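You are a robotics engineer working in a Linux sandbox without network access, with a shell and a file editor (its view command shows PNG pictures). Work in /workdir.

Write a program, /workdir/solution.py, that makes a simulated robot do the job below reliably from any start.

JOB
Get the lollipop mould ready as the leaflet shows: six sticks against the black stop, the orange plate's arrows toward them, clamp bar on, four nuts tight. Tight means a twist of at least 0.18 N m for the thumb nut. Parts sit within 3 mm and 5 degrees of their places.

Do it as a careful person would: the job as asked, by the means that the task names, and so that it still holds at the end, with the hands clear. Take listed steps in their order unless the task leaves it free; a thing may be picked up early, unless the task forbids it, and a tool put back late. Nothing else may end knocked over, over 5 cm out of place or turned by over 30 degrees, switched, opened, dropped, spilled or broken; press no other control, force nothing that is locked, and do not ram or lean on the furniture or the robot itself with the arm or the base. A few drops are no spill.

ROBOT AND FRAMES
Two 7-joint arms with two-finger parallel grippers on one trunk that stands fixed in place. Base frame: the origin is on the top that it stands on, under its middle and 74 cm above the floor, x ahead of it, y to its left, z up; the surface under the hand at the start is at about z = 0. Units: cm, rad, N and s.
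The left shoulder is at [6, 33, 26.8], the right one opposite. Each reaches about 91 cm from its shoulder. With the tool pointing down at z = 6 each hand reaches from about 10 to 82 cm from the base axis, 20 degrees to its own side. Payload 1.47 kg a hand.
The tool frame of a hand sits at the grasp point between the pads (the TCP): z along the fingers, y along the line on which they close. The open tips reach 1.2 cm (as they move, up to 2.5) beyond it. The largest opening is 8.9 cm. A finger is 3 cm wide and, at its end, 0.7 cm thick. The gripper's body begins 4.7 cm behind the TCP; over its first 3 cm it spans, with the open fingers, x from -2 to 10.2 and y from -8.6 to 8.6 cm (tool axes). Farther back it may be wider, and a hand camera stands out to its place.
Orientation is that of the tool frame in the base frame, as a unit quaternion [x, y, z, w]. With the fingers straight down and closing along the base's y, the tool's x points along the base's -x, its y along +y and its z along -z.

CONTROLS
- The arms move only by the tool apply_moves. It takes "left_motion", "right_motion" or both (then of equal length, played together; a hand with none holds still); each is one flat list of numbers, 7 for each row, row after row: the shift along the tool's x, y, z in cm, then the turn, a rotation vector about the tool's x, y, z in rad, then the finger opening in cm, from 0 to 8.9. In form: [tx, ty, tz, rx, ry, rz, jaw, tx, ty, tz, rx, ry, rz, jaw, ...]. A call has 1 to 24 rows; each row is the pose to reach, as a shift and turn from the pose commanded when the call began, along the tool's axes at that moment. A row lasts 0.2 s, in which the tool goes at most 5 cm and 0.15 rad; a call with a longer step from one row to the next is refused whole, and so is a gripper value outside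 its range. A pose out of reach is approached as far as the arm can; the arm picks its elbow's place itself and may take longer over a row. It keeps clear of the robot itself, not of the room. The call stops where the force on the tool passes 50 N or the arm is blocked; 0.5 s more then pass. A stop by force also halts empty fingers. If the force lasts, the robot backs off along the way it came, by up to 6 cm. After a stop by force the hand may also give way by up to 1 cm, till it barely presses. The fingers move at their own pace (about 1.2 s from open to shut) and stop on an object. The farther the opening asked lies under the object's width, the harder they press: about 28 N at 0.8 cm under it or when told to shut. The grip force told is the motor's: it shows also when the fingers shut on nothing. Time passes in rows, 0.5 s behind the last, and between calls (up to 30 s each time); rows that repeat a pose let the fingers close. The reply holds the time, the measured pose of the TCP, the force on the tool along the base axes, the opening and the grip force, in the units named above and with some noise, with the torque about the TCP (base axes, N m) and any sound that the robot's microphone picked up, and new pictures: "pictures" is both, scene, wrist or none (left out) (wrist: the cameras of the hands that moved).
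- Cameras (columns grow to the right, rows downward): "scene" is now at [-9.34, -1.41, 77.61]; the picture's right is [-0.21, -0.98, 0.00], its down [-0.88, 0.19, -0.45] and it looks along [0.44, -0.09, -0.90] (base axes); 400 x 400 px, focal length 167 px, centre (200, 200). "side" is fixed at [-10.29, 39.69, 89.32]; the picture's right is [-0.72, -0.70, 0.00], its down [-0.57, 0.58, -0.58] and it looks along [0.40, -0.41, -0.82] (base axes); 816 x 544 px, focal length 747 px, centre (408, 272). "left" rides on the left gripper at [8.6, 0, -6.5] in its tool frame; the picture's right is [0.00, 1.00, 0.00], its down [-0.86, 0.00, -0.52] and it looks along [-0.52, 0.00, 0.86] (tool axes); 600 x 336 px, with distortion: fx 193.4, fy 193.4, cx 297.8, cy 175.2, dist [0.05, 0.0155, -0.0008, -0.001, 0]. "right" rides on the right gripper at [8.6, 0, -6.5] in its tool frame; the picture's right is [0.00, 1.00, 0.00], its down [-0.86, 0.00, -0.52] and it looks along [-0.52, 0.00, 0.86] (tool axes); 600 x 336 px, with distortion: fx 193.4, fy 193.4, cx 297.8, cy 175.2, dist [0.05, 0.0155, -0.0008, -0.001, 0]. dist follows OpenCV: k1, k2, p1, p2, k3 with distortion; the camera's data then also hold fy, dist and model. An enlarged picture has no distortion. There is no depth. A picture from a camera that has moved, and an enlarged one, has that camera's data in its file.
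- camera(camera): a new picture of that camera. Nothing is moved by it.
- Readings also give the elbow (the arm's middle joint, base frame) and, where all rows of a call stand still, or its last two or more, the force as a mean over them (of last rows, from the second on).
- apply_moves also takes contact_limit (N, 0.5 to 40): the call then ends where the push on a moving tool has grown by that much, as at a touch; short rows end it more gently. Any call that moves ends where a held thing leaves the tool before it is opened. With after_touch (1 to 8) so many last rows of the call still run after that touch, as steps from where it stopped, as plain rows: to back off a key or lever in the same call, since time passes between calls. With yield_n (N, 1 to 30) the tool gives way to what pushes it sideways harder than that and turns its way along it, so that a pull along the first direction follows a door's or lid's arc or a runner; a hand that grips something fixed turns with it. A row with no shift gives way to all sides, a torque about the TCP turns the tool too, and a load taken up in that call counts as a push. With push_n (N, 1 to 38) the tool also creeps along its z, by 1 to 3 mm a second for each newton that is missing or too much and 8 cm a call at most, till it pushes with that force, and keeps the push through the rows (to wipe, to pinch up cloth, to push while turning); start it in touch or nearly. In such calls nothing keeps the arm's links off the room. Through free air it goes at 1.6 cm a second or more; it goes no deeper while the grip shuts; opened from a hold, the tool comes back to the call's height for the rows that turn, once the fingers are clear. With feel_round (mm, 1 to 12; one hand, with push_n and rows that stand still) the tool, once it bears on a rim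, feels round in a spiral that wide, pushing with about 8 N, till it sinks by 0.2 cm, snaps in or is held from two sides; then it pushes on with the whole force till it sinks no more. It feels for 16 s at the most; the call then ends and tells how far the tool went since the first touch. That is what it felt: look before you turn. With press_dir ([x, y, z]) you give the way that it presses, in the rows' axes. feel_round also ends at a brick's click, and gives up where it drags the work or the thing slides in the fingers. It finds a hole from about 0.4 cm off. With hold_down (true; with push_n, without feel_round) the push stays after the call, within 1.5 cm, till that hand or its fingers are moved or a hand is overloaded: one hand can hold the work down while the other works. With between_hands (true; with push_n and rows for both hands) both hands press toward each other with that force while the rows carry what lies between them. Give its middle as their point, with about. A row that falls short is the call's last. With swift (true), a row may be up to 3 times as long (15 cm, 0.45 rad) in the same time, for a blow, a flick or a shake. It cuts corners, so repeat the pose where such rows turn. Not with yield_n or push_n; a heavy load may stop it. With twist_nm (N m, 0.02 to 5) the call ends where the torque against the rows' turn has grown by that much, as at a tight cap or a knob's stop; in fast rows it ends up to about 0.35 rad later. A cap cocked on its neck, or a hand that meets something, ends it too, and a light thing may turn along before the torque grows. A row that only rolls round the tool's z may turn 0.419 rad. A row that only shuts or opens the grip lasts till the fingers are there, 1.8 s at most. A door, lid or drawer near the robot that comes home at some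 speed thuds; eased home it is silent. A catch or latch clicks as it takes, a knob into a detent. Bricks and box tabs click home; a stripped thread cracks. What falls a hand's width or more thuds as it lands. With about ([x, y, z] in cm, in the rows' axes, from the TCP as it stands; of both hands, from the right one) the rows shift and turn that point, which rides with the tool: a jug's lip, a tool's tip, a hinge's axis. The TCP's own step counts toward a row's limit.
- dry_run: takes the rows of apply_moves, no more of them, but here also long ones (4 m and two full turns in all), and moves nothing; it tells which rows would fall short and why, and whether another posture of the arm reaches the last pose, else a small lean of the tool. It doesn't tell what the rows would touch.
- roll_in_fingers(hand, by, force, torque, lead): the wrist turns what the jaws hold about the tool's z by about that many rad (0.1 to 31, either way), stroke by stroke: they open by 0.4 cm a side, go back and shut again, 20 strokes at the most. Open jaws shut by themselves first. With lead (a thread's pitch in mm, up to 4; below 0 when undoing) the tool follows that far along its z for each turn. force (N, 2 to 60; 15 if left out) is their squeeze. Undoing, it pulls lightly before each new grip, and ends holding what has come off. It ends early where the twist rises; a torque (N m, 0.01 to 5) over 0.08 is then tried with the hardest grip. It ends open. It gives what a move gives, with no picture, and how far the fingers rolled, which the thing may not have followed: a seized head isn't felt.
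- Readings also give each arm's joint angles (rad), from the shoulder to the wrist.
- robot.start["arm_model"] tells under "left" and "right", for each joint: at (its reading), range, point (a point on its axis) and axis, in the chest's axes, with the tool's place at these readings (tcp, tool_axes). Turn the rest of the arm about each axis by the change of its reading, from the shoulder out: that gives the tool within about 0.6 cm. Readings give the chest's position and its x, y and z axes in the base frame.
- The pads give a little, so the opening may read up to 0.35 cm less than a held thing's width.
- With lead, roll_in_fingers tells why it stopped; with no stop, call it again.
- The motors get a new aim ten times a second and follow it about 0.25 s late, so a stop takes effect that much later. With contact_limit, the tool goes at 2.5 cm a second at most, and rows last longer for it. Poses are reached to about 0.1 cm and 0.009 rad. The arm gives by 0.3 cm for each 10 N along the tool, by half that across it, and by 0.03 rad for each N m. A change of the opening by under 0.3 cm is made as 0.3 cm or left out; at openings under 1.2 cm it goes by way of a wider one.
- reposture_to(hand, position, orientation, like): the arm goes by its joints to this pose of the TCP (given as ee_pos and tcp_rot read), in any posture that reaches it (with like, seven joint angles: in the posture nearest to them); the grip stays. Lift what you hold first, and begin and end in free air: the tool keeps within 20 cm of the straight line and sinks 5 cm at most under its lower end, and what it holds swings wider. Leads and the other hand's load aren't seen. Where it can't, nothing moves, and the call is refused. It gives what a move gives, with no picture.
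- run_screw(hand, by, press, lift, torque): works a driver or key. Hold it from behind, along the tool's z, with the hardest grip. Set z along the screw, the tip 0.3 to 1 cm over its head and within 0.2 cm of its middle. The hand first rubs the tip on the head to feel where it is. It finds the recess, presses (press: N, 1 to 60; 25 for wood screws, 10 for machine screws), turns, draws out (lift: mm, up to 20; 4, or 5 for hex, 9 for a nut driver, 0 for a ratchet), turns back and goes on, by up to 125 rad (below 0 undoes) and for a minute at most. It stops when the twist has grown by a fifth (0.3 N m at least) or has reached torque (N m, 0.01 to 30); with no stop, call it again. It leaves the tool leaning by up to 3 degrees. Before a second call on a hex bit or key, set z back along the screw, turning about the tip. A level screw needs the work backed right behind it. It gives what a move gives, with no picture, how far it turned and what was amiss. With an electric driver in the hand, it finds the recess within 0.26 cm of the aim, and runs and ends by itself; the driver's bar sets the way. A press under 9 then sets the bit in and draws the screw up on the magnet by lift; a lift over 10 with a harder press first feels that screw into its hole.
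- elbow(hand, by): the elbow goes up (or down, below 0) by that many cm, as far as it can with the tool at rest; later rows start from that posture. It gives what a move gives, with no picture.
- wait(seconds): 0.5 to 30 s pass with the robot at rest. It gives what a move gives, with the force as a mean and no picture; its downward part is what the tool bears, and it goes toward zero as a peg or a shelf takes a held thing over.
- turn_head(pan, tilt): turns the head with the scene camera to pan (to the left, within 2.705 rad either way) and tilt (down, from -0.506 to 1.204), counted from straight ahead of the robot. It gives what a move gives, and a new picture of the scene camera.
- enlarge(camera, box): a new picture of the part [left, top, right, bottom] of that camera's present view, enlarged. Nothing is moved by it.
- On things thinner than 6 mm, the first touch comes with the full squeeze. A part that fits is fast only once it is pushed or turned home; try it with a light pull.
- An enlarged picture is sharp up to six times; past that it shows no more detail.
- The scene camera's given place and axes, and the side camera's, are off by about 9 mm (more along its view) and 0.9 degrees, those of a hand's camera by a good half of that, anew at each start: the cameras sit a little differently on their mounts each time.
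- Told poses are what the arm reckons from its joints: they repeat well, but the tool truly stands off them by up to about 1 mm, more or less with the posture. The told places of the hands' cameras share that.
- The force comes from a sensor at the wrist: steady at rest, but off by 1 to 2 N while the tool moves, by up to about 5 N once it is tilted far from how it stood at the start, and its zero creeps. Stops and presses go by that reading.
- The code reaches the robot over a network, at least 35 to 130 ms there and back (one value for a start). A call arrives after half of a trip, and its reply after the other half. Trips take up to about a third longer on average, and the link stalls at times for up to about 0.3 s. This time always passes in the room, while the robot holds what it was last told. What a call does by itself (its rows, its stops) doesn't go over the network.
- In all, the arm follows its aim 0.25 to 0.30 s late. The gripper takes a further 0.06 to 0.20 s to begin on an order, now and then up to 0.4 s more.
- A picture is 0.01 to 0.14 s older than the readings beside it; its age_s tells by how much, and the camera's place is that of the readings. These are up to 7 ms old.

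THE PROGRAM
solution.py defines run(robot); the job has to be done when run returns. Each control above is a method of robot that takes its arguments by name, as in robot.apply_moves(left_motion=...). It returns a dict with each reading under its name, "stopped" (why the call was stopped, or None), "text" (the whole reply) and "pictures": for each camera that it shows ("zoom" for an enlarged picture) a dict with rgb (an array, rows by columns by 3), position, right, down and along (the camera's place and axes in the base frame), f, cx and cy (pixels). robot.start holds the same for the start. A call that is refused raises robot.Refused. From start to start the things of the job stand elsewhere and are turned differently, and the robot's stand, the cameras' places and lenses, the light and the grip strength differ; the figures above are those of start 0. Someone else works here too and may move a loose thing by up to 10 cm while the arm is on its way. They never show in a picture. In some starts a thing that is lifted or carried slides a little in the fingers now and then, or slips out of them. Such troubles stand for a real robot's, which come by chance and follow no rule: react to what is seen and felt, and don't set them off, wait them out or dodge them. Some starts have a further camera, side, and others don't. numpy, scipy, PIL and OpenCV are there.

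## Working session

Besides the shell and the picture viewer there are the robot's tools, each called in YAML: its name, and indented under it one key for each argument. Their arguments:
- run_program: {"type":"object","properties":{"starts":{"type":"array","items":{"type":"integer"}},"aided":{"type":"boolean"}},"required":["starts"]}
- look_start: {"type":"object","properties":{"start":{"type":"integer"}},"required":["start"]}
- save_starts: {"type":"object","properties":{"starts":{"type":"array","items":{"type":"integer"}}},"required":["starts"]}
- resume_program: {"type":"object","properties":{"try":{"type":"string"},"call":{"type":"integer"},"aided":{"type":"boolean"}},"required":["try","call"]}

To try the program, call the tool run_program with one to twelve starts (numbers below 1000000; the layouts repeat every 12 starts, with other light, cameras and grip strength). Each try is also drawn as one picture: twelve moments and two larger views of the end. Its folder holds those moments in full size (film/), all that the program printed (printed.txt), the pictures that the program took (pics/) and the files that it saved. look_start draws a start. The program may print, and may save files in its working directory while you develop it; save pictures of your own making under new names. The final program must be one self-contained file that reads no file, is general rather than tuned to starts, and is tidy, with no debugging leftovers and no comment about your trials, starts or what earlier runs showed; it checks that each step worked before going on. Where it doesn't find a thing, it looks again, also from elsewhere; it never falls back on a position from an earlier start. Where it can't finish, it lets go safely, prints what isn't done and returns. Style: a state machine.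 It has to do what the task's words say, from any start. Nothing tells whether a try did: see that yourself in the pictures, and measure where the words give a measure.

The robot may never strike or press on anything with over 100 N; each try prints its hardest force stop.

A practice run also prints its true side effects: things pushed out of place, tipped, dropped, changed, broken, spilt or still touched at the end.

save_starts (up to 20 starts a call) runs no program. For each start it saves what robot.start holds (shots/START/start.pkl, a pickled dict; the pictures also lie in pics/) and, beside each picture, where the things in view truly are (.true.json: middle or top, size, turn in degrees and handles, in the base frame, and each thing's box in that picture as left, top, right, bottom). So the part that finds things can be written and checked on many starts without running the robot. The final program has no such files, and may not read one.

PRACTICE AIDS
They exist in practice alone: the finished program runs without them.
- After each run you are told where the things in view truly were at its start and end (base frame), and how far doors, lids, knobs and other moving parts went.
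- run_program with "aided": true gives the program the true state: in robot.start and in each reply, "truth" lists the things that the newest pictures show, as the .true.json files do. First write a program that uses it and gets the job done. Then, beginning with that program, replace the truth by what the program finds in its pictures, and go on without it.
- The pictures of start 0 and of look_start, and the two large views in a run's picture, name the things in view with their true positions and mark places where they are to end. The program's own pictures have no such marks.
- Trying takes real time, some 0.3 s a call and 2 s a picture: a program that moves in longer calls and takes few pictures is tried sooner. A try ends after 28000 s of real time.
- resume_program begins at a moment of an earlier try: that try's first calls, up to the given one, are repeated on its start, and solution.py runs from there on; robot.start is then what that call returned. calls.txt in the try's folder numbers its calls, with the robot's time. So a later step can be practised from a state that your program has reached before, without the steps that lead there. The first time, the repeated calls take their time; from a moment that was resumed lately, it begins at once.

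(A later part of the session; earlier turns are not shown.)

```bash
cd /workdir; ls; ls src dev; wc -l src/*.py; cat src/a_*.py src/b_*.py
```

```text
__pycache__
dev
pics
runs
shots
solution.py
src
src_v1
start0
dev:
b0.png
b1.png
b2.png
ed.py
efit.py
fit0.py
fit1.pkl
fit1.py
fit2.pkl
fit2.py
grid.py
hooks.py
kin0.py
kin1.py
kin2.py
kin3.py
lib.py
m1.png
m2.png
m3.png
main.py
map1.py
map2.py
mk.sh
mock.py
mont.py
mounts.pkl
o1.txt
o2.txt
ortho.py
scenes.png
showlog.py
summ.py
t_collect.py
t_dev.py
t_map.py
t_none.py
t_pos.py
tr.sh
truths.py
v1.py
v2.py
v3.py
v4.py
v5.py
v6.py
w1.py
w2.py
w3.py
w4.py
w5.py
w6.py
w7.py
w8.py
x1.py
xlib.py

src:
a_geometry.py
b_kinematics.py
c_vision.py
d_parts.py
e_arm.py
f_driver.py
g_job.py
   97 src/a_geometry.py
  100 src/b_kinematics.py
  322 src/c_vision.py
  152 src/d_parts.py
  280 src/e_arm.py
   99 src/f_driver.py
  430 src/g_job.py
 1480 total
"""Gets the lollipop mould ready: six sticks, the orange plate, the clamp bar, four tight nuts.

Lengths are in cm and angles in rad.  A pose is a 4 x 4 matrix in the robot's base frame.
"""
import cv2
import numpy as np
from scipy.ndimage import gaussian_filter1d, map_coordinates, maximum_filter1d
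from scipy.optimize import least_squares
from scipy.spatial.transform import Rotation


class Trouble(Exception):
    """A step did not work out."""


# ------------------------------------------------------------------------------------ geometry

def pose(place=(0, 0, 0), turn=(0, 0, 0)):
    matrix = np.eye(4)
    matrix[:3, :3] = cv2.Rodrigues(np.array(turn, float))[0]
    matrix[:3, 3] = place
    return matrix


def flat(place, yaw):
    return pose(place, (0, 0, yaw))


def shifted(matrix, by):
    return pose(by) @ matrix


def raised(matrix, by):
    return shifted(matrix, (0, 0, by))


def inverse(matrix):
    return np.linalg.inv(matrix)


def apply(matrix, points):
    return np.asarray(points, float) @ matrix[:3, :3].T + matrix[:3, 3]


def turn_of(matrix):
    return Rotation.from_matrix(matrix[..., :3, :3]).as_rotvec()


def yaw_of(matrix):
    """The heading of a pose, taken from its y axis."""
    return np.arctan2(-matrix[0, 1], matrix[1, 1])


def level(matrix):
    return flat(matrix[:3, 3], yaw_of(matrix))


def spun(matrix, yaw):
    return matrix @ flat((0, 0, 0), yaw)


def gap(a, b):
    return np.linalg.norm(a[:3, 3] - b[:3, 3])


def angle_between(a, b):
    return np.linalg.norm(turn_of(inverse(a) @ b))


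def between(a, b, share):
    change = inverse(a) @ b
    return a @ pose(share * change[:3, 3], share * turn_of(change))


def wrap(angle):
    return (angle + np.pi) % (2 * np.pi) - np.pi


def unit(vectors):
    return vectors / (np.linalg.norm(vectors, axis=-1, keepdims=True) + 1e-12)


def downward(place, yaw, lean=0.0):
    """A tool pose with the fingers down, leaning about the line on which they close."""
    return flat(place, yaw) @ pose(turn=(0, np.pi + lean, 0))


def lean_of(tool):
    upright = inverse(level(tool)) @ tool
    return np.arctan2(-upright[0, 2], -upright[2, 2])


def segment_distance(points, a, b):
    along = b - a
    share = np.sum((points - a) * along, -1) / np.sum(along * along, -1)
    return np.linalg.norm(points - a - np.clip(share, 0, 1)[..., None] * along, axis=-1)

# ---------------------------------------------------------------------------------- kinematics

# Balls (x, y, z, radius in the tool frame) that cover the hand, its camera and the wrist, with
# the room that the robot's own guard keeps round them.
HAND_BALLS = np.array([[0, 0, -0.7, 4.4], [0, 4.5, -4.6, 2.9], [0, -4.5, -4.6, 2.9],
                       [9.1, 0, -8.6, 2.9], [2.7, 0, -9.8, 4], [-1.5, 0, -16.5, 5.3],
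                       [0, 0, -15.7, 6.1], [0, 0, -24, 5.3]])
GUARD_ROOM = 1.5
CAMERA_FOOT = np.array([9.9, 0, -5.7, 1])
NEAR_ZONE = 40.0        # Tall things stand farther out than this, and farther than the work.
MAST = [((0, 0, 0), (0, 0, 4.5), 4.5), ((0, 0, 10), (-11, 0, 78), 2.5)]


class Chain:
    """The joints of one arm; every method takes many postures at once."""

    def __init__(self, model, chest):
        self.zero = np.array(model["at"])
        self.axes = unit(np.array(model["axis"]))
        self.points = np.array(model["point"]) + chest
        self.tool = pose(np.array(model["tcp"]) + chest,
                         turn_of(np.array(model["tool_axes"]).T))
        self.low, self.high = np.array(model["range"]).T
        self.shoulder = self.points[0]
        self.sense = self.axes[0, 2]

    def forward(self, q):
        """The joints' axes, points on them, and the tool's pose."""
        frame = np.tile(np.eye(4), (len(q), 1, 1))
        step = frame.copy()
        axes, points = [], []
        for axis, point, angle in zip(self.axes, self.points, (q - self.zero).T):
            axes.append(frame[:, :3, :3] @ axis)
            points.append(frame[:, :3, :3] @ point + frame[:, :3, 3])
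            step[:, :3, :3] = Rotation.from_rotvec(angle[:, None] * axis).as_matrix()
            step[:, :3, 3] = point - step[:, :3, :3] @ point
            frame = frame @ step
        return np.stack(axes, 1), np.stack(points, 1), frame @ self.tool

    def solve(self, goals, q, rounds=30):
        """Postures near q that put the tool at the goals, and which of them really do."""
        for _ in range(rounds):
            axes, points, tools = self.forward(q)
            error = np.c_[(goals - tools)[:, :3, 3] / 30,
                          turn_of(goals[:, :3, :3] @ tools[:, :3, :3].transpose(0, 2, 1))]
            levers = np.cross(axes, tools[:, None, :3, 3] - points) / 30
            columns = np.concatenate([levers, axes], -1)
            ease = 0.5 * (np.clip(q, self.low + 0.3, self.high - 0.3) - q)
            wanted = error - np.einsum("nji,nj->ni", columns, ease)
            gram = columns.transpose(0, 2, 1) @ columns + 1e-4 * np.eye(6)
            change = ease + (columns @ np.linalg.solve(gram, wanted[..., None]))[..., 0]
            q = q + change / np.maximum(1, np.abs(change).max(1, keepdims=True) / 0.4)
        return q, np.linalg.norm(error, axis=1) < 0.005

    def bearing(self, place):
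        return np.arctan2(place[1] - self.shoulder[1], place[0] - self.shoulder[0])

    def seed(self, goal, swing):
        """A rough posture for the goal, with the elbow swung to one side."""
        bearing = self.bearing(goal[:3, 3])
        roll = wrap(np.pi - self.sense * (yaw_of(goal) - bearing))
        return [self.sense * bearing - swing, -0.3, swing, 2.3, 0, 1.0, roll]

    def trunk(self, axes):
        """Capsules (end, end, radius) for the column and for the motor beside the shoulder."""
        return [(self.shoulder * (1, 1, 0), self.shoulder, 6.0),
                (self.shoulder, self.shoulder + 8 * self.sense * axes[..., 1:2, :], 6.3)]

    def links(self, q):
        """Capsules that cover the arm in one posture."""
        axes, points, tools = self.forward(q[None])
        shoulder, elbow, wrist = points[0, [0, 3, 4]]
        return self.trunk(axes[0]) + [(shoulder, elbow, 6.0), (elbow, wrist, 6.0),
                                      (wrist, tools[0, :3, 3], 8.0)]

    def clearance(self, q, capsules, load, ends=None):
        """How far hand, load and forearm stay from the capsules, their trunk and the back row.

        The back row is taken to leave room round the tool, or else round the ends of its way.
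        """
        axes, points, tools = self.forward(q)
        own = np.vstack([HAND_BALLS, *load])
        hand = np.einsum("nij,kj->nki", tools[:, :3, :3], own[:, :3]) + tools[:, None, :3, 3]
        elbow, wrist = points[:, 3:4], points[:, 4:5]
        balls = np.concatenate([hand, wrist, (elbow + wrist) / 2, elbow], 1)
        radii = np.r_[own[:, 3], 5.0, 6.0, 7.0]
        gaps = [segment_distance(balls, np.array(a, float), np.array(b, float)) - radius - radii
                for a, b, radius in capsules]
        for a, b, radius in self.trunk(axes) + [(self.shoulder, points[:, 2:3], 5.0)]:
            gaps.append(segment_distance(balls[:, :-2], a, b) - radius - radii[:-2])
        limit = NEAR_ZONE
        for end in [tools[:, None, :3, 3]] if ends is None else ends:
            aside = np.maximum(np.abs(balls[..., 1] - end[..., 1]) - 15, 0)
            limit = np.maximum(limit, end[..., 0] + 5 - 0.5 * aside)
        limit = np.where(np.abs(balls[..., 1]) > 40, limit + 8, limit) + 0.45 * balls[..., 2]
        return np.concatenate(gaps + [limit - balls[..., 0] - radii + GUARD_ROOM], 1).min(1)

    def slack(self, q):
        return np.minimum(q - self.low, self.high - q).min(1)
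```

```bash
cd /workdir; cat src/c_*.py src/d_*.py
```

```text
# -------------------------------------------------------------------------------------- vision

TABLE_TINT = np.array([0.75, 1, 0.835])


def told_camera(picture):
    axes = np.array([picture["right"], picture["down"], picture["along"]]).T
    return pose(picture["position"], turn_of(axes))


def fingertip(opening):
    """How far the fingertips stand beyond the TCP."""
    return np.interp(opening, [0, 2, 3, 4.5, 6, 7.5, 8.9], [2.45, 2.54, 2.52, 2.39, 2.14, 1.76, 1.22])


def ramp(value, zero, one):
    return np.clip((value - zero) / (one - zero), 0, 1)


def sample(image, pixels):
    """The image's colours at an array of pixel places."""
    where = [pixels[..., 1], pixels[..., 0]]
    return np.stack([map_coordinates(image[..., channel], where, order=1, mode="nearest")
                     for channel in range(3)], -1)


def balanced(rgb):
    """The picture without its colour cast, in units of the green table's brightness."""
    rgb = rgb.astype(np.float32) + 1
    shares = rgb / rgb[..., 1:2]
    table = (shares[..., 0] < 0.83) & (shares[..., 2] < 0.97) & (rgb[..., 1] > 25)
    if table.sum() < 200:
        return rgb / np.median(rgb)
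    return rgb * TABLE_TINT / np.median(shares[table], 0) / np.median(rgb[table][:, 1])


def colours(rgb):
    """How much each pixel of a plan looks like each material, from 0 to 1."""
    red, green, blue = np.moveaxis(balanced(rgb), -1, 0)
    table = ramp((green - red) / (green + 0.1), 0.07, 0.14) * ramp(green / (blue + 0.01), 0.92, 1.0)
    warm = (red - blue) / (red + blue + 0.2)
    yellow = (green - blue) / (np.abs(red - blue) + 0.01)
    neutral = (1 - table) * ramp(warm, 0.22, 0.12)
    cream = (255 * ramp(np.where(neutral > 0.5, warm, -1), -0.15, 0.15)).astype(np.uint8)
    creamier = 0.3 / 255 * (cream.astype(float) - cv2.medianBlur(cream, 15))
    return {"any": 1 - table,
            "cream": neutral * ramp(red, 0.9, 1.4) * ramp(creamier, 0.008, 0.025),
            "black": neutral * ramp(green, 0.75, 0.55),
            "orange": ramp(warm, 0.35, 0.5) * ramp(yellow, 0.75, 0.65),
            "brass": ramp(warm, 0.25, 0.4) * ramp(yellow, 0.56, 0.66)}


class View:
    """An enlarged picture of a hand's camera, with the tool's pose at that time."""

    def __init__(self, picture, tool, mount, opening):
        self.rgb, self.focal = picture["rgb"], picture["f"]
        self.centre = np.array([picture["cx"], picture["cy"]]) - 0.5
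        self.size = np.array(self.rgb.shape[1::-1])
        self.tool, self.mount, self.opening = tool, mount, opening
        self.tone = cv2.GaussianBlur(self.rgb.astype(np.float32) / 255, (0, 0), 0.8)
        tip, inner = fingertip(opening), opening / 2 - 0.1
        self.screens = [(tool, (-4, -6, -15), (4, 6, -4.3))]
        for side in (-1, 1):
            for thickness, end in ((1.1, tip + 0.1), (3.0, tip - 2.6)):
                y = sorted([side * inner, side * (inner + thickness)])
                self.screens.append((tool, (-1.7, y[0], -5), (1.7, y[1], end)))

    @property
    def camera(self):
        return self.tool @ self.mount

    def project(self, points):
        local = apply(inverse(self.camera), points)
        return self.focal * local[..., :2] / np.maximum(local[..., 2:], 0.1) + self.centre

    def shows(self, points, boxes=()):
        """Which points lie in the picture, with no finger or box (pose, low, high) before them."""
        pixels = self.project(points)
        shown = np.all((pixels > 3) & (pixels < self.size - 4), -1)
        for frame, low, high in [*self.screens, *boxes]:
            eye = apply(inverse(frame), self.camera[:3, 3])
            rays = apply(inverse(frame), points) - eye + 1e-9
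            a, b = (np.array(low) - eye) / rays, (np.array(high) - eye) / rays
            enter, leave = np.minimum(a, b).max(-1), np.maximum(a, b).min(-1)
            shown &= ~((enter < np.minimum(leave, 0.995) - 0.002) & (leave > 0))
        return shown

    def plan(self, low, high, height, scale):
        """The level patch between two corners seen from straight above, and what of it shows."""
        x, y = (np.arange(a, b, 1 / scale) for a, b in zip(low, high))
        points = np.stack(np.broadcast_arrays(x[None], y[:, None], height), -1)
        pixels = self.project(points).astype(np.float32)
        return cv2.remap(self.rgb, pixels, None, cv2.INTER_LINEAR), self.shows(points), points

    def edge_strength(self, pixels, normals, reach):
        """Contrast across each normal, at every half pixel out to the reach."""
        steps = np.arange(-reach - 0.5, reach + 0.6, 0.5)
        across = pixels[:, None] + steps[None, :, None] * normals[:, None]
        sideways = normals[:, None, ::-1] * (-1, 1)
        tones = np.mean([sample(self.tone, across + k * sideways) for k in (-1.5, 0, 1.5)], 0)
        brightness = tones.mean((1, 2))[:, None] + 0.02
        return np.linalg.norm(tones[:, 2:] - tones[:, :-2], axis=-1) / (2 * np.sqrt(brightness))


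def line(a, b, spacing=0.5):
    """Edge samples: rows of a point and the edge's direction there."""
    a, b = np.array(a, float), np.array(b, float)
    count = max(2, round(np.linalg.norm(b - a) / spacing))
    shares = (np.arange(count)[:, None] + 0.5) / count
    return np.c_[a + (b - a) * shares, np.tile(unit(b - a), (count, 1))]


def circle(centre, radius, count, span=np.pi):
    angles = span * (2 * (np.arange(count) + 0.5) / count - 1)
    out = np.c_[np.cos(angles), np.sin(angles), 0 * angles]
    return np.c_[np.array(centre) + radius * out, np.cross((0, 0, 1), out)]


def rectangle(x, y, z, spacings=(0.25, 0.6)):
    return np.vstack([line((x[0], end, z), (x[1], end, z), spacings[0]) for end in y]
                     + [line((side, y[0], z), (side, y[1], z), spacings[1]) for side in x])


def moved(rows, by):
    return np.c_[apply(by, rows[:, :3]), rows[:, 3:] @ by[:3, :3].T]


class Shape:
    """What a rigid thing looks like: fixed edges, round rods, and boxes that hide things."""

    def __init__(self, edges, rods=(), boxes=()):
        self.edges, self.rods, self.boxes = np.vstack(edges), list(rods), list(boxes)

    def joined(self, other, place):
        return Shape([self.edges, moved(other.edges, place)],
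                     self.rods + [(moved(axis, place), radius) for axis, radius in other.rods],
                     self.boxes + other.solid(place))

    def outline(self, eye):
        """The edges, with the rods' outlines as they are seen from the eye."""
        rows = [self.edges]
        for axis, radius in self.rods:
            side = np.cross(axis[:, 3:], eye - axis[:, :3])
            lift = np.minimum(radius / np.linalg.norm(side, axis=1, keepdims=True), 1)
            toward = lift * np.cross(unit(side), axis[:, 3:])
            aside = np.sqrt(1 - lift ** 2) * unit(side)
            rows += [np.c_[axis[:, :3] + radius * (toward + sign * aside), axis[:, 3:]]
                     for sign in (-1, 1)]
        return np.vstack(rows)

    def solid(self, place):
        return [(place @ frame, low, high) for frame, low, high in self.boxes]


class Fit:
    """Moves a shape, within a spread of its guessed pose, onto the edges in some views.

    The spread is the doubt in x, y, z and in the turns about them, in the shape's own axes.
    The support is the share of the visible outline that ends up on an edge.
    """

    def __init__(self, shape, guess, spread, views, hidden_by=()):
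        self.shape, self.views, self.hidden_by = shape, views, list(hidden_by)
        self.guess, self.spread = guess, np.array(spread) + 1e-6
        self.change, self.support = np.zeros(6), 0.0
        for share in (1, 0.5, 0.25):
            self.search(share)
        for reach in (4, 3, 2, 2):
            self.polish(reach)

    @property
    def place(self):
        return self.guess @ pose(self.change[:3], self.change[3:])

    def samples(self, view):
        """The visible outline: its points, their normals in the picture, and how they shift."""
        place = self.place
        relative = inverse(view.camera) @ place
        rows = self.shape.outline(inverse(relative)[:3, 3])
        rows = rows[view.shows(apply(place, rows[:, :3]), self.shape.solid(place) + self.hidden_by)]
        points, directions = np.split(moved(rows, relative), 2, 1)
        plane = np.cross(points, directions)
        plane /= np.linalg.norm(plane[:, :2], axis=1, keepdims=True)
        slope = view.focal * plane / points[:, 2:] @ relative[:3, :3]
        return (apply(place, rows[:, :3]), plane[:, :2], np.c_[slope, np.cross(rows[:, :3], slope)])

    def probe(self, reach=None, share=1):
        """The contrast across every sample, out to the reach or as far as the spread may take it."""
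        found = [self.samples(view) for view in self.views]
        shifts = np.vstack([entry[2] for entry in found])
        if reach is None:
            sway = np.linalg.norm(shifts * self.spread * share, axis=1)
            reach = int(np.clip(1.3 * np.percentile(np.r_[sway, 0], 90), 2, 80))
        strength = np.vstack([view.edge_strength(view.project(points), normals, reach)
                              for view, (points, normals, _) in zip(self.views, found)])
        return strength, shifts, reach

    def search(self, share):
        """Tries many changes at once and keeps the one that puts most samples on edges."""
        strength, shifts, reach = self.probe(share=share)
        if reach <= 2 or len(strength) < 10:
            return
        merit = maximum_filter1d(strength / (strength + 0.04), 1 + 2 * (reach // 5), axis=1)
        merit = gaussian_filter1d(merit, 1 + reach / 6, axis=1)
        tries = np.random.default_rng(0).uniform(-1, 1, (3000, 6)) * self.spread * share
        tries[0] = 0
        columns = np.clip(np.rint(2 * (tries @ shifts.T + reach)), 0, 4 * reach).astype(int)
        self.change += tries[np.argmax(merit[np.arange(len(merit)), columns].mean(1))]

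    def polish(self, reach):
        """Robust least squares on the nearest clear edge of each sample."""
        strength, shifts, _ = self.probe(reach)
        self.support = 0.0
        if len(strength) < 10:
            return
        steps = np.linspace(-reach, reach, strength.shape[1])
        best = 1 + np.argmax((strength * np.exp(-0.5 * (steps / reach) ** 2))[:, 1:-1], 1)
        before, peak, after = (strength[np.arange(len(best)), best + k] for k in (-1, 0, 1))
        bend = np.minimum(before - 2 * peak + after, -1e-9)
        offsets = steps[best] + 0.5 * np.clip(0.5 * (before - after) / bend, -1, 1)
        clear = ramp(peak, 0.01, 0.025) * (np.abs(offsets) < reach - 0.1)
        step = np.zeros(6)
        for _ in range(6):
            weights = clear / (1 + ((offsets - shifts @ step) / (reach / 4)) ** 2)
            normal = shifts.T @ (weights[:, None] * shifts) + np.diag(self.spread ** -2)
            step = np.linalg.solve(normal, shifts.T @ (weights * offsets)
                                   - self.change * self.spread ** -2)
        self.change += step
        self.support = np.mean(clear * ramp(np.abs(offsets - shifts @ step), 1.5, 0.7))


def true_mount(fits, told):
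    """The camera's pose on the hand and the mould's pose that agree with all single-view fits."""
    sights = []
    for fit in fits:
        view = fit.views[0]
        points = fit.samples(view)[0][::4]
        sights.append((view.tool, apply(inverse(fit.place), points),
                       unit(apply(inverse(view.camera), points))))
    guess = flat((*fits[0].place[:2, 3], 0), yaw_of(fits[0].place))
    spread = np.array([0.6, 0.6, 1, 0.01, 0.01, 0.01, 9, 9, 0.05, 0.002, 0.002, 1])

    def poses(x):
        return told @ pose(x[:3], x[3:6]), guess @ pose(x[6:9], x[9:])

    def misfit(x):
        mount, place = poses(x)
        errors = [unit(apply(inverse(tool @ mount) @ place, points)) - rays
                  for tool, points, rays in sights]
        return np.r_[np.vstack(errors).ravel() / 0.005, x / spread]

    result = least_squares(misfit, np.zeros(12), x_scale=spread)
    return (*poses(result.x), 0.005 * np.sqrt(np.mean(result.fun[:-12] ** 2)))


def best_fit(shape, guess, usual, unusual, views, hidden_by=()):
    """The fit within the usual spread, unless one within the unusual spread is clearly better."""
    fit = Fit(shape, guess, usual, views, hidden_by)
    clearly = 0.1 if len(views) == 1 else 0.03
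    if fit.support + clearly >= 1:
        return fit
    other = Fit(shape, guess, unusual, views, hidden_by)
    return other if other.support > fit.support + clearly else fit


def spot(view, part, height):
    """Level poses, best first, of patches at that height with the part's size and colour."""
    width, length = part.size
    scale = 3 if length > 20 else 6
    reach = 1.5 * (view.camera[2, 3] - height)
    middle = view.tool[:2, 3]
    rgb, shown, points = view.plan(np.maximum(middle - reach, (-10, -80)),
                                   np.minimum(middle + reach, (62, 80)), height, scale)
    likeness = np.where(shown, colours(rgb)[part.colour], 0.3).astype(np.float32)
    half = int(scale * (np.hypot(width, length) / 2 + 1.5))
    grid = np.stack(np.meshgrid(*[np.arange(-half, half + 1) / scale] * 2), -1)
    best, best_yaw = np.zeros(shown.shape), np.zeros(shown.shape)
    for yaw in np.radians(np.arange(-90, 90, 3 if width != length else 180)):
        local = np.abs(grid @ flat((0, 0, 0), yaw)[:2, :2])
        beyond = ((local - (width / 2, length / 2)).max(-1) if width != length
                  else np.linalg.norm(local, axis=-1) - width / 2)
        core = ramp(beyond, 0.5 / scale, -0.5 / scale)
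        ring = (beyond > 0.3) & (beyond < 1.5)
        score = cv2.filter2D(likeness, -1, core / core.sum() - ring / ring.sum(),
                             borderType=cv2.BORDER_CONSTANT)
        best_yaw[score > best] = yaw
        best = np.maximum(best, score)
    places = []
    while best.max() > part.least_score and len(places) < 12:
        peak = np.unravel_index(np.argmax(best), best.shape)
        places.append(flat(points[peak], best_yaw[peak]))
        local = np.abs(apply(inverse(places[-1]), points)[..., :2])
        best[(local < 0.8 * np.array(part.size) + 0.5).all(-1)] = 0
    return places


def sightings(views, part):
    """Fits of the part wherever two views agree that it lies on or just above the table."""
    eyes = [view.camera[:3, 3] for view in views]
    first, second = (spot(view, part, part.rest_height + part.middle) for view in views)
    found = []
    for a in first:
        for b in second:
            rays = np.c_[a[:3, 3] - eyes[0], eyes[1] - b[:3, 3]]
            shares = np.linalg.lstsq(rays, eyes[1] - eyes[0], rcond=None)[0]
            miss = np.linalg.norm(eyes[0] + rays @ shares - eyes[1])
            place = eyes[0] + shares[0] * rays[:, 0] - (0, 0, part.middle)
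            if (miss > 0.5 + part.size[1] / 20 or not -3 < place[2] < 6
                    or abs(np.sin(yaw_of(a) - yaw_of(b))) > 0.15):
                continue
            height = np.clip(place[2], 0, part.rest_height + 1)
            place = eyes[0] + rays[:, 0] * (height + part.middle - eyes[0][2]) / rays[2, 0]
            guess = flat((*place[:2], height), yaw_of(a))
            fit = max((best_fit(part, spun(guess, turn), part.spread(1.2, 1.2),
                                part.spread(1.2, 2, tilt=0.2), views) for turn in part.sides),
                      key=lambda fit: fit.support)
            if (fit.support > 0.55 and fit.place[2, 3] + part.middle < 4
                    and all(gap(fit.place, other.place) > 1 for other in found)):
                found.append(fit)
    return found

# --------------------------------------------------------------------------------------- parts
# Every part has its long axis along y and its origin in the middle of its underside; a stick's
# origin lies on its axis.  In the mould's frame x runs from the black stop to the cavities.

SLOTS = 4.0 * (np.arange(6) - 2.5)
STUDS = [(3.9, 13.1), (-3.9, -13.1), (3.9, -13.1), (-3.9, 13.1)]
STUD_TOP = 3.9
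STOP_FACE = -5.9
BLOCK_WIDTH = 5.6
THREAD_PITCH = 0.1


class Part(Shape):
    """A kind of thing: its looks, and how it is handled."""

    least_score = 0.55      # How well a patch of colour has to match its outline.
    sides = (0,)            # Turns that keep its outline but change its looks.
    turns = (0, np.pi)      # Turns that make no difference.
    leans = (0,)            # Leans of the hand with which it can be held.
    rest_height = 0.0       # Where its origin usually is before it is picked up.
    tip_height = 0.25       # Where the fingertips go, above its origin.
    corner_shift = 1.6      # How far a leaning pad's lower corner is moved toward its middle.
    off_centre = 0.0        # How far from its middle it is held, to bring its near end into view.
    room = 1.2              # How much wider than the part the fingers open to take it.

    def __init__(self, size, bottom, top, edges, rods=(), boxes=()):
        super().__init__(edges, rods, [(pose(), low, high) for low, high in boxes])
        self.size, self.bottom, self.top, self.middle = size, bottom, top, (bottom + top) / 2

    def spread(self, across, up, tilt=0.0):
        """Doubt in all six ways, leaving out the turns that do not show."""
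        width, length = self.size
        return (across, across, up, min(tilt, 3 / length), tilt * (width > 1),
                across / length * (width != length))

    def corners(self, place, spare=0.0):
        x, y = np.array(self.size) / 2 + spare
        return apply(place, [(a, b, c) for a in (-x, x) for b in np.linspace(-y, y, 7)
                             for c in (self.bottom, self.top)])

    def covers(self, place, points, spare=0.0):
        """Which points lie over or under the part."""
        return np.all(np.abs(apply(inverse(place), points)[..., :2]) < np.array(self.size) / 2 + spare, -1)

    def hull(self, place, spare=0.1):
        x, y = np.array(self.size) / 2 + spare
        return place, (-x, -y, self.bottom), (x, y, self.top)

    def grips(self):
        """Poses of the tool in the part's frame; a leaning pad holds it by its lower corner."""
        for lean in self.leans:
            along = self.corner_shift * np.sin(lean) + self.off_centre * max(0, 1 - lean / 0.4)
            tips = (0, -along, self.tip_height + 1.5 * abs(np.sin(lean)))
            tool = downward(tips, np.pi / 2, lean) @ pose((0, 0, -fingertip(self.size[0])))
            yield from (flat((0, 0, 0), side) @ tool for side in self.sides)


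class Mould(Part):
    name, colour, sides = "mould", "any", (0, np.pi)

    def __init__(self):
        edges = [rectangle((-6.39, -5.95), (-11.48, 11.48), 2.46, (0.15, 0.8)),
                 line((6.7, -14.5, 2), (6.7, 14.5, 2), 0.6),
                 line((-6.48, -14.4, 1.03), (-6.48, 14.4, 1.03), 0.6)]
        boxes = [((1.1, -14.5, 0), (6.7, 14.5, 2)), ((-6.4, -11.5, 0), (-5.95, 11.5, 2.46))]
        for y in (-1, 1):
            edges += [line((1.1, 14.5 * y, 2), (6.7, 14.5 * y, 2), 0.35),
                      line((-2.4, 14.39 * y, 1.03), (0.5, 14.39 * y, 1.03), 0.3),
                      line((-6.48, 14.39 * y, 1.03), (-5.3, 14.39 * y, 1.03), 0.3)]
        for ends in zip(np.r_[-14.3, SLOTS + 0.495], np.r_[SLOTS - 0.495, 14.3]):
            edges += [rectangle((-4.77, -3.03), ends, 2.28, (0.35, 0.6)),
                      line((1.11, ends[0], 2), (1.11, ends[1], 2), 0.6)]
            boxes.append(((-4.77, ends[0], 0), (-3.03, ends[1], 2.28)))
        for y in SLOTS:
            edges.append(circle((3.9, y, 2), 1.595, 20, 2.7))
            edges += [line((1.11, y + side, 2), (2.3, y + side, 2), 0.35) for side in (-0.31, 0.31)]
        edges += [circle((x, y, STUD_TOP), 0.19, 8) for x, y in STUDS]
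        super().__init__((13.2, 29), 0, 2.4, edges, boxes=boxes)

    def grips(self):
        """It is taken across the block that holds the cavities."""
        for side in self.sides:
            yield downward((3.9, 0, 1.3 + fingertip(BLOCK_WIDTH)), np.pi / 2 + side)


class Stick(Part):
    name, colour, least_score = "stick", "cream", 0.6
    rest_height, tip_height, room = 1.9, -0.55, 1.5
    leans, corner_shift = (0, 0.3, -0.3), 0.5

    def __init__(self):
        ends = [moved(circle((0, 0, 0), 0.24, 7, 0.6),
                      spun(pose((0, end, 0), (np.pi / 2, 0, 0)), side * np.pi / 2))
                for end in (-5, 5) for side in (-1, 1)]
        super().__init__((0.5, 10), -0.25, 0.25, ends, [(line((0, -4.8, 0), (0, 4.8, 0), 0.3), 0.25)],
                         [((-0.16, -4.99, -0.17), (0.16, 4.99, 0.17))])


class Strip(Part):
    """A flat part with a hole for a stud at either end."""

    leans, rest_height = (0, 0.3, 0.5), 1.4

    def __init__(self, width, thickness, cavities=()):
        x, y = (-width / 2, width / 2), (-14.48, 14.48)
        edges = [rectangle(x, y, thickness, (0.15, 0.6)), rectangle(x, y, 0, (0.3, 0.9))]
        edges += [circle((0, end, thickness), 0.375, 12) for end in (-13.1, 13.1)]
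        edges += [circle((0, middle, thickness), 1.6, 20) for middle in cavities]
        super().__init__((width, 29), 0, thickness, edges,
                         boxes=[((x[0], y[0], 0), (x[1], y[1], thickness))])


class Plate(Strip):
    """Its arrows lie along its -x edge and point that way."""

    name, colour, least_score = "orange plate", "orange", 0.35
    sides, turns = (0, np.pi), (0,)

    def __init__(self):
        super().__init__(BLOCK_WIDTH, 1.0, SLOTS)

    def by_arrows(self, place, views):
        """The pose itself or its half turn, whichever puts the arrows on the dark marks."""
        reds = []
        for turn in self.sides:
            marks = apply(spun(place, turn), [(-2.1, y, self.top) for y in SLOTS])
            reds.append(np.median(np.concatenate(
                [sample(view.tone, view.project(marks[view.shows(marks)]))[:, 0] for view in views])))
        if not min(reds) < 0.85 * max(reds):
            raise Trouble("the plate's arrows cannot be made out")
        return spun(place, self.sides[np.argmin(reds)])


class Bar(Strip):
    name, colour = "clamp bar", "black"
    tip_height, off_centre = 0.17, 4.2

    def __init__(self):
        super().__init__(1.78, 0.7)


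class Nut(Part):
    name, colour = "nut", "brass"
    turns, leans, room = np.radians(np.arange(0, 360, 15)), (0, -0.3, 0.3, -0.5, 0.5), 1.3

    def __init__(self):
        super().__init__((2.5, 2.5), 0, 1.5, [circle((0, 0, 1.5), 1.2, 40), circle((0, 0, 1.5), 0.33, 20)],
                         boxes=[((-1.1, -1.1, 0), (1.1, 1.1, 1.45))])


MOULD, STICK, PLATE, BAR, NUT = Mould(), Stick(), Plate(), Bar(), Nut()
```

```bash
cd /workdir; cat src/e_*.py src/f_*.py
```

```text
# ----------------------------------------------------------------------------------------- arm

WIDE_OPEN = 8.9
CRUISE_HEIGHT = 12.0    # Of the TCP, for moves by the joints, which may sag on the way.
CARRY_HEIGHT = 8.6      # Of the TCP, for guided moves: a load just clears the studs.
SWINGS = (0, 0.9, -0.9, 1.7, -1.7)
PARKED = np.array([-2.3, 0.05, 1.5, 2.25, 0, 0.85, -0.5])    # The shoulder's motor faces outward.


class Arm:
    """One arm with its gripper and camera."""

    def __init__(self, robot, side):
        self.robot, self.side = robot, side
        self.sign = 1 if side == "left" else -1
        self.chain = Chain(robot.start["arm_model"][side], np.array(robot.start["chest position"]))
        self.read(robot.start)
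        self.aim = self.tool                        # The commanded pose; the tool scatters round it.
        self.jaw, self.still = WIDE_OPEN, False
        self.resting = self.chain.links(self.q)     # Where it is while the other arm works.
        self.other = None
        self.mould = None
        self.load = []
        self.lens = robot.start["pictures"][side]
        self.told_mount = inverse(self.tool) @ told_camera(self.lens)
        self.mount = self.told_mount.copy()
        self.calibrated = False

    def read(self, reply):
        turn = Rotation.from_quat(reply[self.side + "_tcp_rot"]).as_rotvec()
        self.tool = pose(reply[self.side + "_ee_pos"], turn)
        self.q = np.array(reply[self.side + "_joint angles"])
        self.width = reply[self.side + "_grip_width"]
        self.force = np.array(reply[self.side + "_contact_force"])
        self.torque = np.array(reply[self.side + "_wrist_torque"])
        return reply

    # Planning

    def margin(self, q, ends=None):
        """1 for a comfortable posture, 0 at a joint's limit or at an obstacle."""
        foot = (self.chain.forward(q)[2] @ CAMERA_FOOT)[:, :3]
        floor = 2.2
        if self.mould is not None:
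            floor = np.where(MOULD.covers(self.mould, foot, 2.5), 4.6, floor)
        room = self.chain.clearance(q, MAST + self.other.resting, self.load, ends)
        return np.min([self.chain.slack(q) / 0.25, room / 2, (foot[:, 2] - floor) / 1.5], 0).clip(max=1)

    def postures(self, goals):
        """Postures for each goal with each swing of the elbow, and their margins."""
        seeds = np.array([self.chain.seed(goal, swing) for goal in goals for swing in SWINGS])
        q, reached = self.chain.solve(np.repeat(goals, len(SWINGS), 0), seeds)
        scores = np.where(reached, self.margin(q) - 0.03 * np.abs(q[:, 2]), -9)
        return q.reshape(len(goals), -1, 7), scores.reshape(len(goals), -1)

    def rate(self, goals):
        """The best posture for each goal, and its margin (below 0 where there is none).

        A goal low over the table also has to leave room for the way down to it.
        """
        q, scores = self.postures(goals)
        above = [raised(goal, max(0, CRUISE_HEIGHT - goal[2, 3])) for goal in goals]
        scores = np.minimum(scores, self.postures(above)[1])
        return q[np.arange(len(q)), scores.argmax(1)], scores.max(1)

    def first_good(self, goals):
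        """The earliest goal that is comfortable to reach, or else the best one."""
        scores = np.minimum(self.rate(goals)[1], 0.6)
        return goals[np.argmax(scores - 1e-3 * np.arange(len(goals)))]

    def polar(self, tool, q):
        """Radius, bearing, height, roll and lean; the roll is unwrapped like the last joint."""
        bearing = self.chain.bearing(tool[:3, 3])
        roll = self.chain.sense * (np.pi - q[6])
        roll += wrap(yaw_of(tool) - bearing - roll)
        return np.array([np.hypot(*(tool[:2, 3] - self.chain.shoulder[:2])), bearing, tool[2, 3],
                         roll, lean_of(tool)])

    def arc(self, stops):
        """Poses, a row apart, that swing round the shoulder through the polar stops."""
        def tool_at(radius, bearing, height, roll, lean):
            place = self.chain.shoulder[:2] + radius * np.array([np.cos(bearing), np.sin(bearing)])
            return downward((*place, height), bearing + roll, lean)

        poses = []
        for a, b in zip(stops, stops[1:]):
            out, around, up, roll, lean = b - a
            length = np.linalg.norm([out, around * max(a[0], b[0]), up])
            count = int(np.ceil(max(length / 4.5, np.hypot(around + roll, lean) / 0.135) - 0.02))
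            poses += [tool_at(*stop) for stop in np.linspace(a, b, count + 1)[1:]]
        return poses

    def is_clear(self, q, goal):
        """Whether a way through these postures is free, or no tighter than its own ends."""
        margins = self.margin(np.vstack([self.q, q]), [self.tool[:3, 3], goal[:3, 3]])
        return margins.min() > min(0.1, margins[0] - 0.1, margins[-1] - 0.1)

    def in_reach(self, poses):
        """Asks the robot itself whether it can follow the poses from where it stands."""
        poses = np.array(poses)
        if len(poses) > 24:
            poses = poses[np.linspace(0, len(poses) - 1, 24).astype(int)]
        reply = self.robot.dry_run(**{self.side + "_motion": self.rows(poses, self.jaw)})
        return "short" not in reply["text"]

    # Moving

    def rows(self, poses, jaw):
        steps = inverse(self.aim) @ np.array(poses)
        turns = turn_of(steps)
        for last, turn in zip(turns, turns[1:]):
            other_way = turn - 2 * np.pi * unit(turn)
            if np.linalg.norm(other_way - last) < np.linalg.norm(turn - last):
                turn[:] = other_way
        return np.c_[steps[:, :3, 3], turns, np.full(len(steps), jaw)].ravel().tolist()

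    def send(self, rows, **options):
        """Plays rows and tells why they were stopped, if they were."""
        reply = self.read(self.robot.apply_moves(**{self.side + "_motion": rows}, **options))
        pivot = pose(options.get("about", (0, 0, 0)))
        self.aim = self.aim @ pivot @ pose(rows[-7:-4], rows[-4:-1]) @ inverse(pivot)
        if reply["stopped"] or not self.is_at(self.aim):
            self.aim = self.tool
        self.jaw, self.still = rows[-1], False
        return reply["stopped"]

    def settle(self):
        """Lets the arm come to rest, and takes up any drift between its aim and its pose."""
        if not self.still:
            self.read(self.robot.wait(seconds=0.5))
            self.aim, self.still = between(self.aim, self.tool, 0.3), True

    def follow(self, poses, jaw=None, **options):
        """Goes through the poses; tells whether it got to the last one unhindered."""
        for part in np.array_split(np.array(poses), (len(poses) + 21) // 22):
            stopped = self.send(self.rows(part, self.jaw if jaw is None else jaw), **options)
            if stopped or not self.is_at(part[-1]):
                return False
        return True

    def is_at(self, goal):
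        return gap(self.tool, goal) < 0.7 and angle_between(self.tool, goal) < 0.04

    def straight(self, goals, step=4.0):
        poses = []
        for a, b in zip([self.aim, *goals], goals):
            count = int(max(gap(a, b) / step, angle_between(a, b) / 0.135)) + 1
            poses += [between(a, b, share) for share in np.arange(1, count + 1) / count]
        return poses

    def move(self, *goals, jaw=None):
        """Straight moves through free air."""
        if not self.follow(self.straight(goals), jaw):
            raise Trouble(f"the {self.side} hand was stopped on its way")

    def feel(self, goal, force, step=0.15):
        """A slow straight move that ends at a touch; tells whether there was one."""
        return not self.follow(self.straight([goal], step), contact_limit=force)

    def wiggle(self, radius, force):
        """Presses down while it goes round a small circle, so that a hole can find its stud."""
        middle = self.aim
        ring = [shifted(middle, (radius * np.cos(angle), radius * np.sin(angle), 0))
                   for angle in np.linspace(0, 3 * np.pi, 14)]
        self.send(self.rows(ring + [middle], self.jaw), push_n=force,
                  press_dir=(-middle[2, :3]).tolist())
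        self.aim = raised(middle, self.tool[2, 3] - middle[2, 3])

    def rise(self, height):
        if self.aim[2, 3] < height - 0.5:
            self.move(raised(self.aim, height - self.aim[2, 3]))

    def fingers(self, jaw):
        if abs(jaw - self.jaw) > 0.01:
            self.send([0, 0, 0, 0, 0, 0, jaw])

    def glide(self, goal, posture, onward):
        """A guided move, low and level: direct, or by open ground where the hand turns freely."""
        start, end = self.polar(self.tool, self.q), self.polar(goal, posture)
        top = max(start[2], end[2], CARRY_HEIGHT)
        up, over = np.r_[start[:2], top, start[3:]], np.r_[end[:2], top, end[3:]]
        hub = [28, np.clip((start[1] + end[1]) / 2, -0.9, 0.9), top]
        if min(start[2], end[2]) > CARRY_HEIGHT - 0.5:
            up, over = start, end
        for stops in ([up, over], [up, np.r_[hub, start[3:]], np.r_[hub, end[3:]], over]):
            poses = self.arc([start, *stops, end])[:-1] + [goal]
            q, reached = self.chain.solve(np.array(poses),
                                          np.linspace(self.q, posture, len(poses) + 1)[1:])
            if reached.all() and self.is_clear(q, goal) and self.in_reach(poses + onward):
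                if not self.follow(poses):
                    raise Trouble(f"the {self.side} hand was stopped on its way")
                return True
        return False

    def swing(self, goal, posture):
        """A move by the joints, which also settles where the elbow goes."""
        self.rise(CRUISE_HEIGHT)
        above = raised(goal, max(0, CRUISE_HEIGHT - goal[2, 3]))
        end = self.chain.solve(above[None], posture[None])[0][0]
        first, last = (np.array([self.chain.sense * np.clip(self.chain.bearing(tool[:3, 3]), -1, 1),
                                 -0.5, 0, 2.45, 0, 1.2, q[6]])
                       for tool, q in ((self.tool, self.q), (goal, end)))
        for stops in ([end], [(first + last) / 2, end], [first, end], [last, end], [first, last, end]):
            way = np.vstack([np.linspace(a, b, 16) for a, b in zip([self.q] + stops, stops)])
            if (self.is_clear(way, above) and self.chain.forward(way)[2][:, 2, 3].min() > CARRY_HEIGHT
                    and all(self.reposture(stop) for stop in stops[:-1]) and self.reposture(end, above)):
                if not self.is_at(goal):
                    self.move(goal)
                return True
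        return False

    def reposture(self, posture, goal=None):
        goal = self.chain.forward(posture[None])[2][0] if goal is None else goal
        try:
            reply = self.read(self.robot.reposture_to(
                hand=self.side, position=goal[:3, 3].tolist(), like=posture.tolist(),
                orientation=Rotation.from_matrix(goal[:3, :3]).as_quat().tolist()))
        except self.robot.Refused:
            return False
        self.aim, self.still = self.tool, False
        if reply["stopped"] or not self.is_at(goal):
            raise Trouble(f"the {self.side} hand was stopped on its way")
        return True

    def travel(self, goal, onward=(), posture=None):
        """Takes the tool to the goal, in a posture from which it can go on through the onward poses."""
        onward = list(onward)
        if posture is None:
            q, scores = self.postures([goal] + onward)
            if scores.min(0).max() < 0:
                raise Trouble(f"the {self.side} hand cannot get to {goal[:3, 3].round(1)}")
            posture = q[0, scores.min(0).argmax()]
        near = gap(self.tool, goal) < 15 and np.abs(posture - self.q)[:6].max() < 0.8
        guided = bool(self.load) or near
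        if not (guided and self.glide(goal, posture, onward) or self.swing(goal, posture)
                or not guided and self.glide(goal, posture, onward)):
            raise Trouble(f"the {self.side} hand finds no way to {goal[:3, 3].round(1)}")

    def park(self):
        if np.abs(self.q - PARKED).max() > 0.5:
            goal = self.chain.forward(PARKED[None])[2][0]
            if not self.swing(goal, PARKED):
                self.travel(downward(goal[:3, 3], self.chain.bearing(goal[:3, 3])))
                self.swing(goal, PARKED)
        self.resting = self.chain.links(self.q)

    # Looking

    def camera_at(self, target, distance, yaw, lean):
        """The tool pose from which the camera looks straight at the target."""
        tool = downward((0, 0, 0), yaw, lean)
        return shifted(tool, np.array(target) - apply(tool @ self.mount, (0, 0, distance)))

    def look(self, points=None):
        """A picture that just takes in the points; without points, a wide one."""
        self.settle()
        height, width = self.lens["rgb"].shape[:2]
        size = np.array([width, height])
        middle, span = size / 2, 0.85
        if points is not None:
            local = apply(inverse(self.tool @ self.mount), points)
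            rays = np.clip(local[:, :2] / np.maximum(local[:, 2:], 0.1), -2, 2)
            rays *= 1 + self.lens.get("dist", [0])[0] * np.sum(rays ** 2, 1, keepdims=True)
            pixels = np.clip(self.lens["f"] * rays + (self.lens["cx"], self.lens["cy"]), 0, size)
            middle = (pixels.min(0) + pixels.max(0)) / 2
            span = np.clip(1.1 * np.max(np.ptp(pixels, axis=0) / size), 1 / 6, 1)
        corner = np.clip(middle - span * size / 2, 0, size - span * size)
        box = np.r_[corner, corner + span * size].round().astype(int).tolist()
        picture = self.robot.enlarge(camera=self.side, box=box)["pictures"]["zoom"]
        self.tool = told_camera(picture) @ inverse(self.told_mount)
        return View(picture, self.tool, self.mount, self.width)

    def look_twice(self, points):
        """Pictures of the points from here and from a step aside, which tell their height."""
        first = self.look(points)
        sides = np.array([self.aim @ pose((0, y, 0)) for y in (5, -5)])
        q, reached = self.chain.solve(sides, np.array([self.q, self.q]))
        self.move(sides[np.argmax(np.where(reached, self.margin(q), -9))])
        return [first, self.look(points)]


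# ------------------------------------------------------------------------------------ screwing

NUT_SEAT = 3.0          # Height of a tight nut's underside.
TIGHT = 0.21            # N m; the job asks for 0.18.
NUT_GRIP = next(NUT.grips())


class Driver:
    """Turns a nut about its stud with strokes of the hand that all start at the same yaw."""

    def __init__(self, arm, foot, first, sweep):
        self.arm, self.foot, self.first, self.sweep = arm, foot.copy(), first, sweep
        self.turned = 0.0
        self.idle_twist = 0.0

    @staticmethod
    def sweeps(arm, foot):
        """Stretches (first yaw, angle, first posture) through which the hand can turn there."""
        step = np.pi / 18
        yaws = -np.arange(0, 2 * np.pi, step)
        q, scores = arm.postures([flat((*foot[:2], NUT_SEAT), yaw) @ NUT_GRIP for yaw in yaws])
        for swing in range(len(SWINGS)):
            jump = np.abs(np.roll(q[:, swing], -1, 0) - q[:, swing]).max(1)
            good = scores[:, swing] > 0.2
            onward = np.tile(good & np.roll(good, -1) & (jump < 0.45), 2)
            for start in np.flatnonzero((onward & ~np.roll(onward, 1))[:len(yaws)]):
                steps = min(np.argmin(onward[start:]), 28)
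                if steps >= 2:
                    yield yaws[start], steps * step, q[start, swing]

    def tool_at(self, turned):
        return flat(self.foot, self.first - turned) @ NUT_GRIP

    def twist(self):
        """The torque with which the nut resists."""
        return self.arm.torque[2] - self.idle_twist

    def angle(self):
        """How far the hand is into its stroke."""
        middle = self.sweep / 2
        return middle + wrap(yaw_of(self.tool_at(middle)) - yaw_of(self.arm.tool))

    def roll(self, angle, step, sink=0.0, **options):
        """Turns the hand clockwise about its own axis."""
        count = int(abs(angle) / step) + 1
        rows = [(0, 0, share * sink, 0, 0, share * angle, self.arm.jaw)
                for share in np.arange(1, count + 1) / count]
        return self.arm.send(np.ravel(rows).tolist(), **options)

    def regrip(self):
        """Opens, goes back to the start of the stroke and shuts on the nut again."""
        arm, start = self.arm, self.tool_at(0)
        arm.fingers(NUT.size[0] + 1.0)
        if self.angle() > 0.05:
            self.roll(-self.angle(), 0.4)
        if gap(arm.aim, start) > 0.05 or angle_between(arm.aim, start) > 0.02:
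            arm.move(start)
        self.idle_twist = arm.torque[2]
        arm.fingers(NUT.size[0] - 0.9)
        if abs(arm.width - NUT.size[0]) > 0.3:
            raise Trouble("the fingers did not find the nut on its stud")

    def stroke(self, angle, step, torque):
        """Turns the held nut on; tells whether it resisted with that torque."""
        if self.angle() > self.sweep - 0.15:
            self.regrip()
        before = self.angle()
        angle = min(angle, self.sweep - before)
        lead = THREAD_PITCH / (2 * np.pi) * (self.foot[2] > NUT_SEAT)
        stopped = self.roll(angle, step, lead * angle, twist_nm=max(0.02, torque - self.twist()))
        if stopped and "torque" not in stopped:
            raise Trouble("the hand was stopped while turning")
        self.turned += self.angle() - before
        self.foot[2] -= lead * (self.angle() - before)
        return bool(stopped)

    def take_hold(self):
        arm = self.arm
        arm.move(raised(self.tool_at(0), 4), raised(self.tool_at(0), 1.6))
        if arm.feel(self.tool_at(0), 5, step=0.3):
            raise Trouble("the fingers met something on the way down")
        while not arm.in_reach([self.tool_at(turned) for turned in np.linspace(0, self.sweep, 16)]):
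            self.sweep *= 0.8
            if self.sweep < 0.25:
                raise Trouble("the hand has no room to turn it")
        self.regrip()

    def run_down(self):
        while not self.stroke(self.sweep, 0.4, 0.1):
            if self.turned > 9 * 2 * np.pi:
                raise Trouble("it does not take its thread")

    def tighten(self):
        """Turns the nut till it resists with the torque asked for, and then with some more."""
        if not any(self.stroke(0.5, 0.05, TIGHT) for _ in range(8)):
            raise Trouble("it does not get tight")
        any(self.stroke(0.5, 0.05, TIGHT + 0.06) for _ in range(2))
        self.arm.fingers(NUT.size[0] + 1.0)
```

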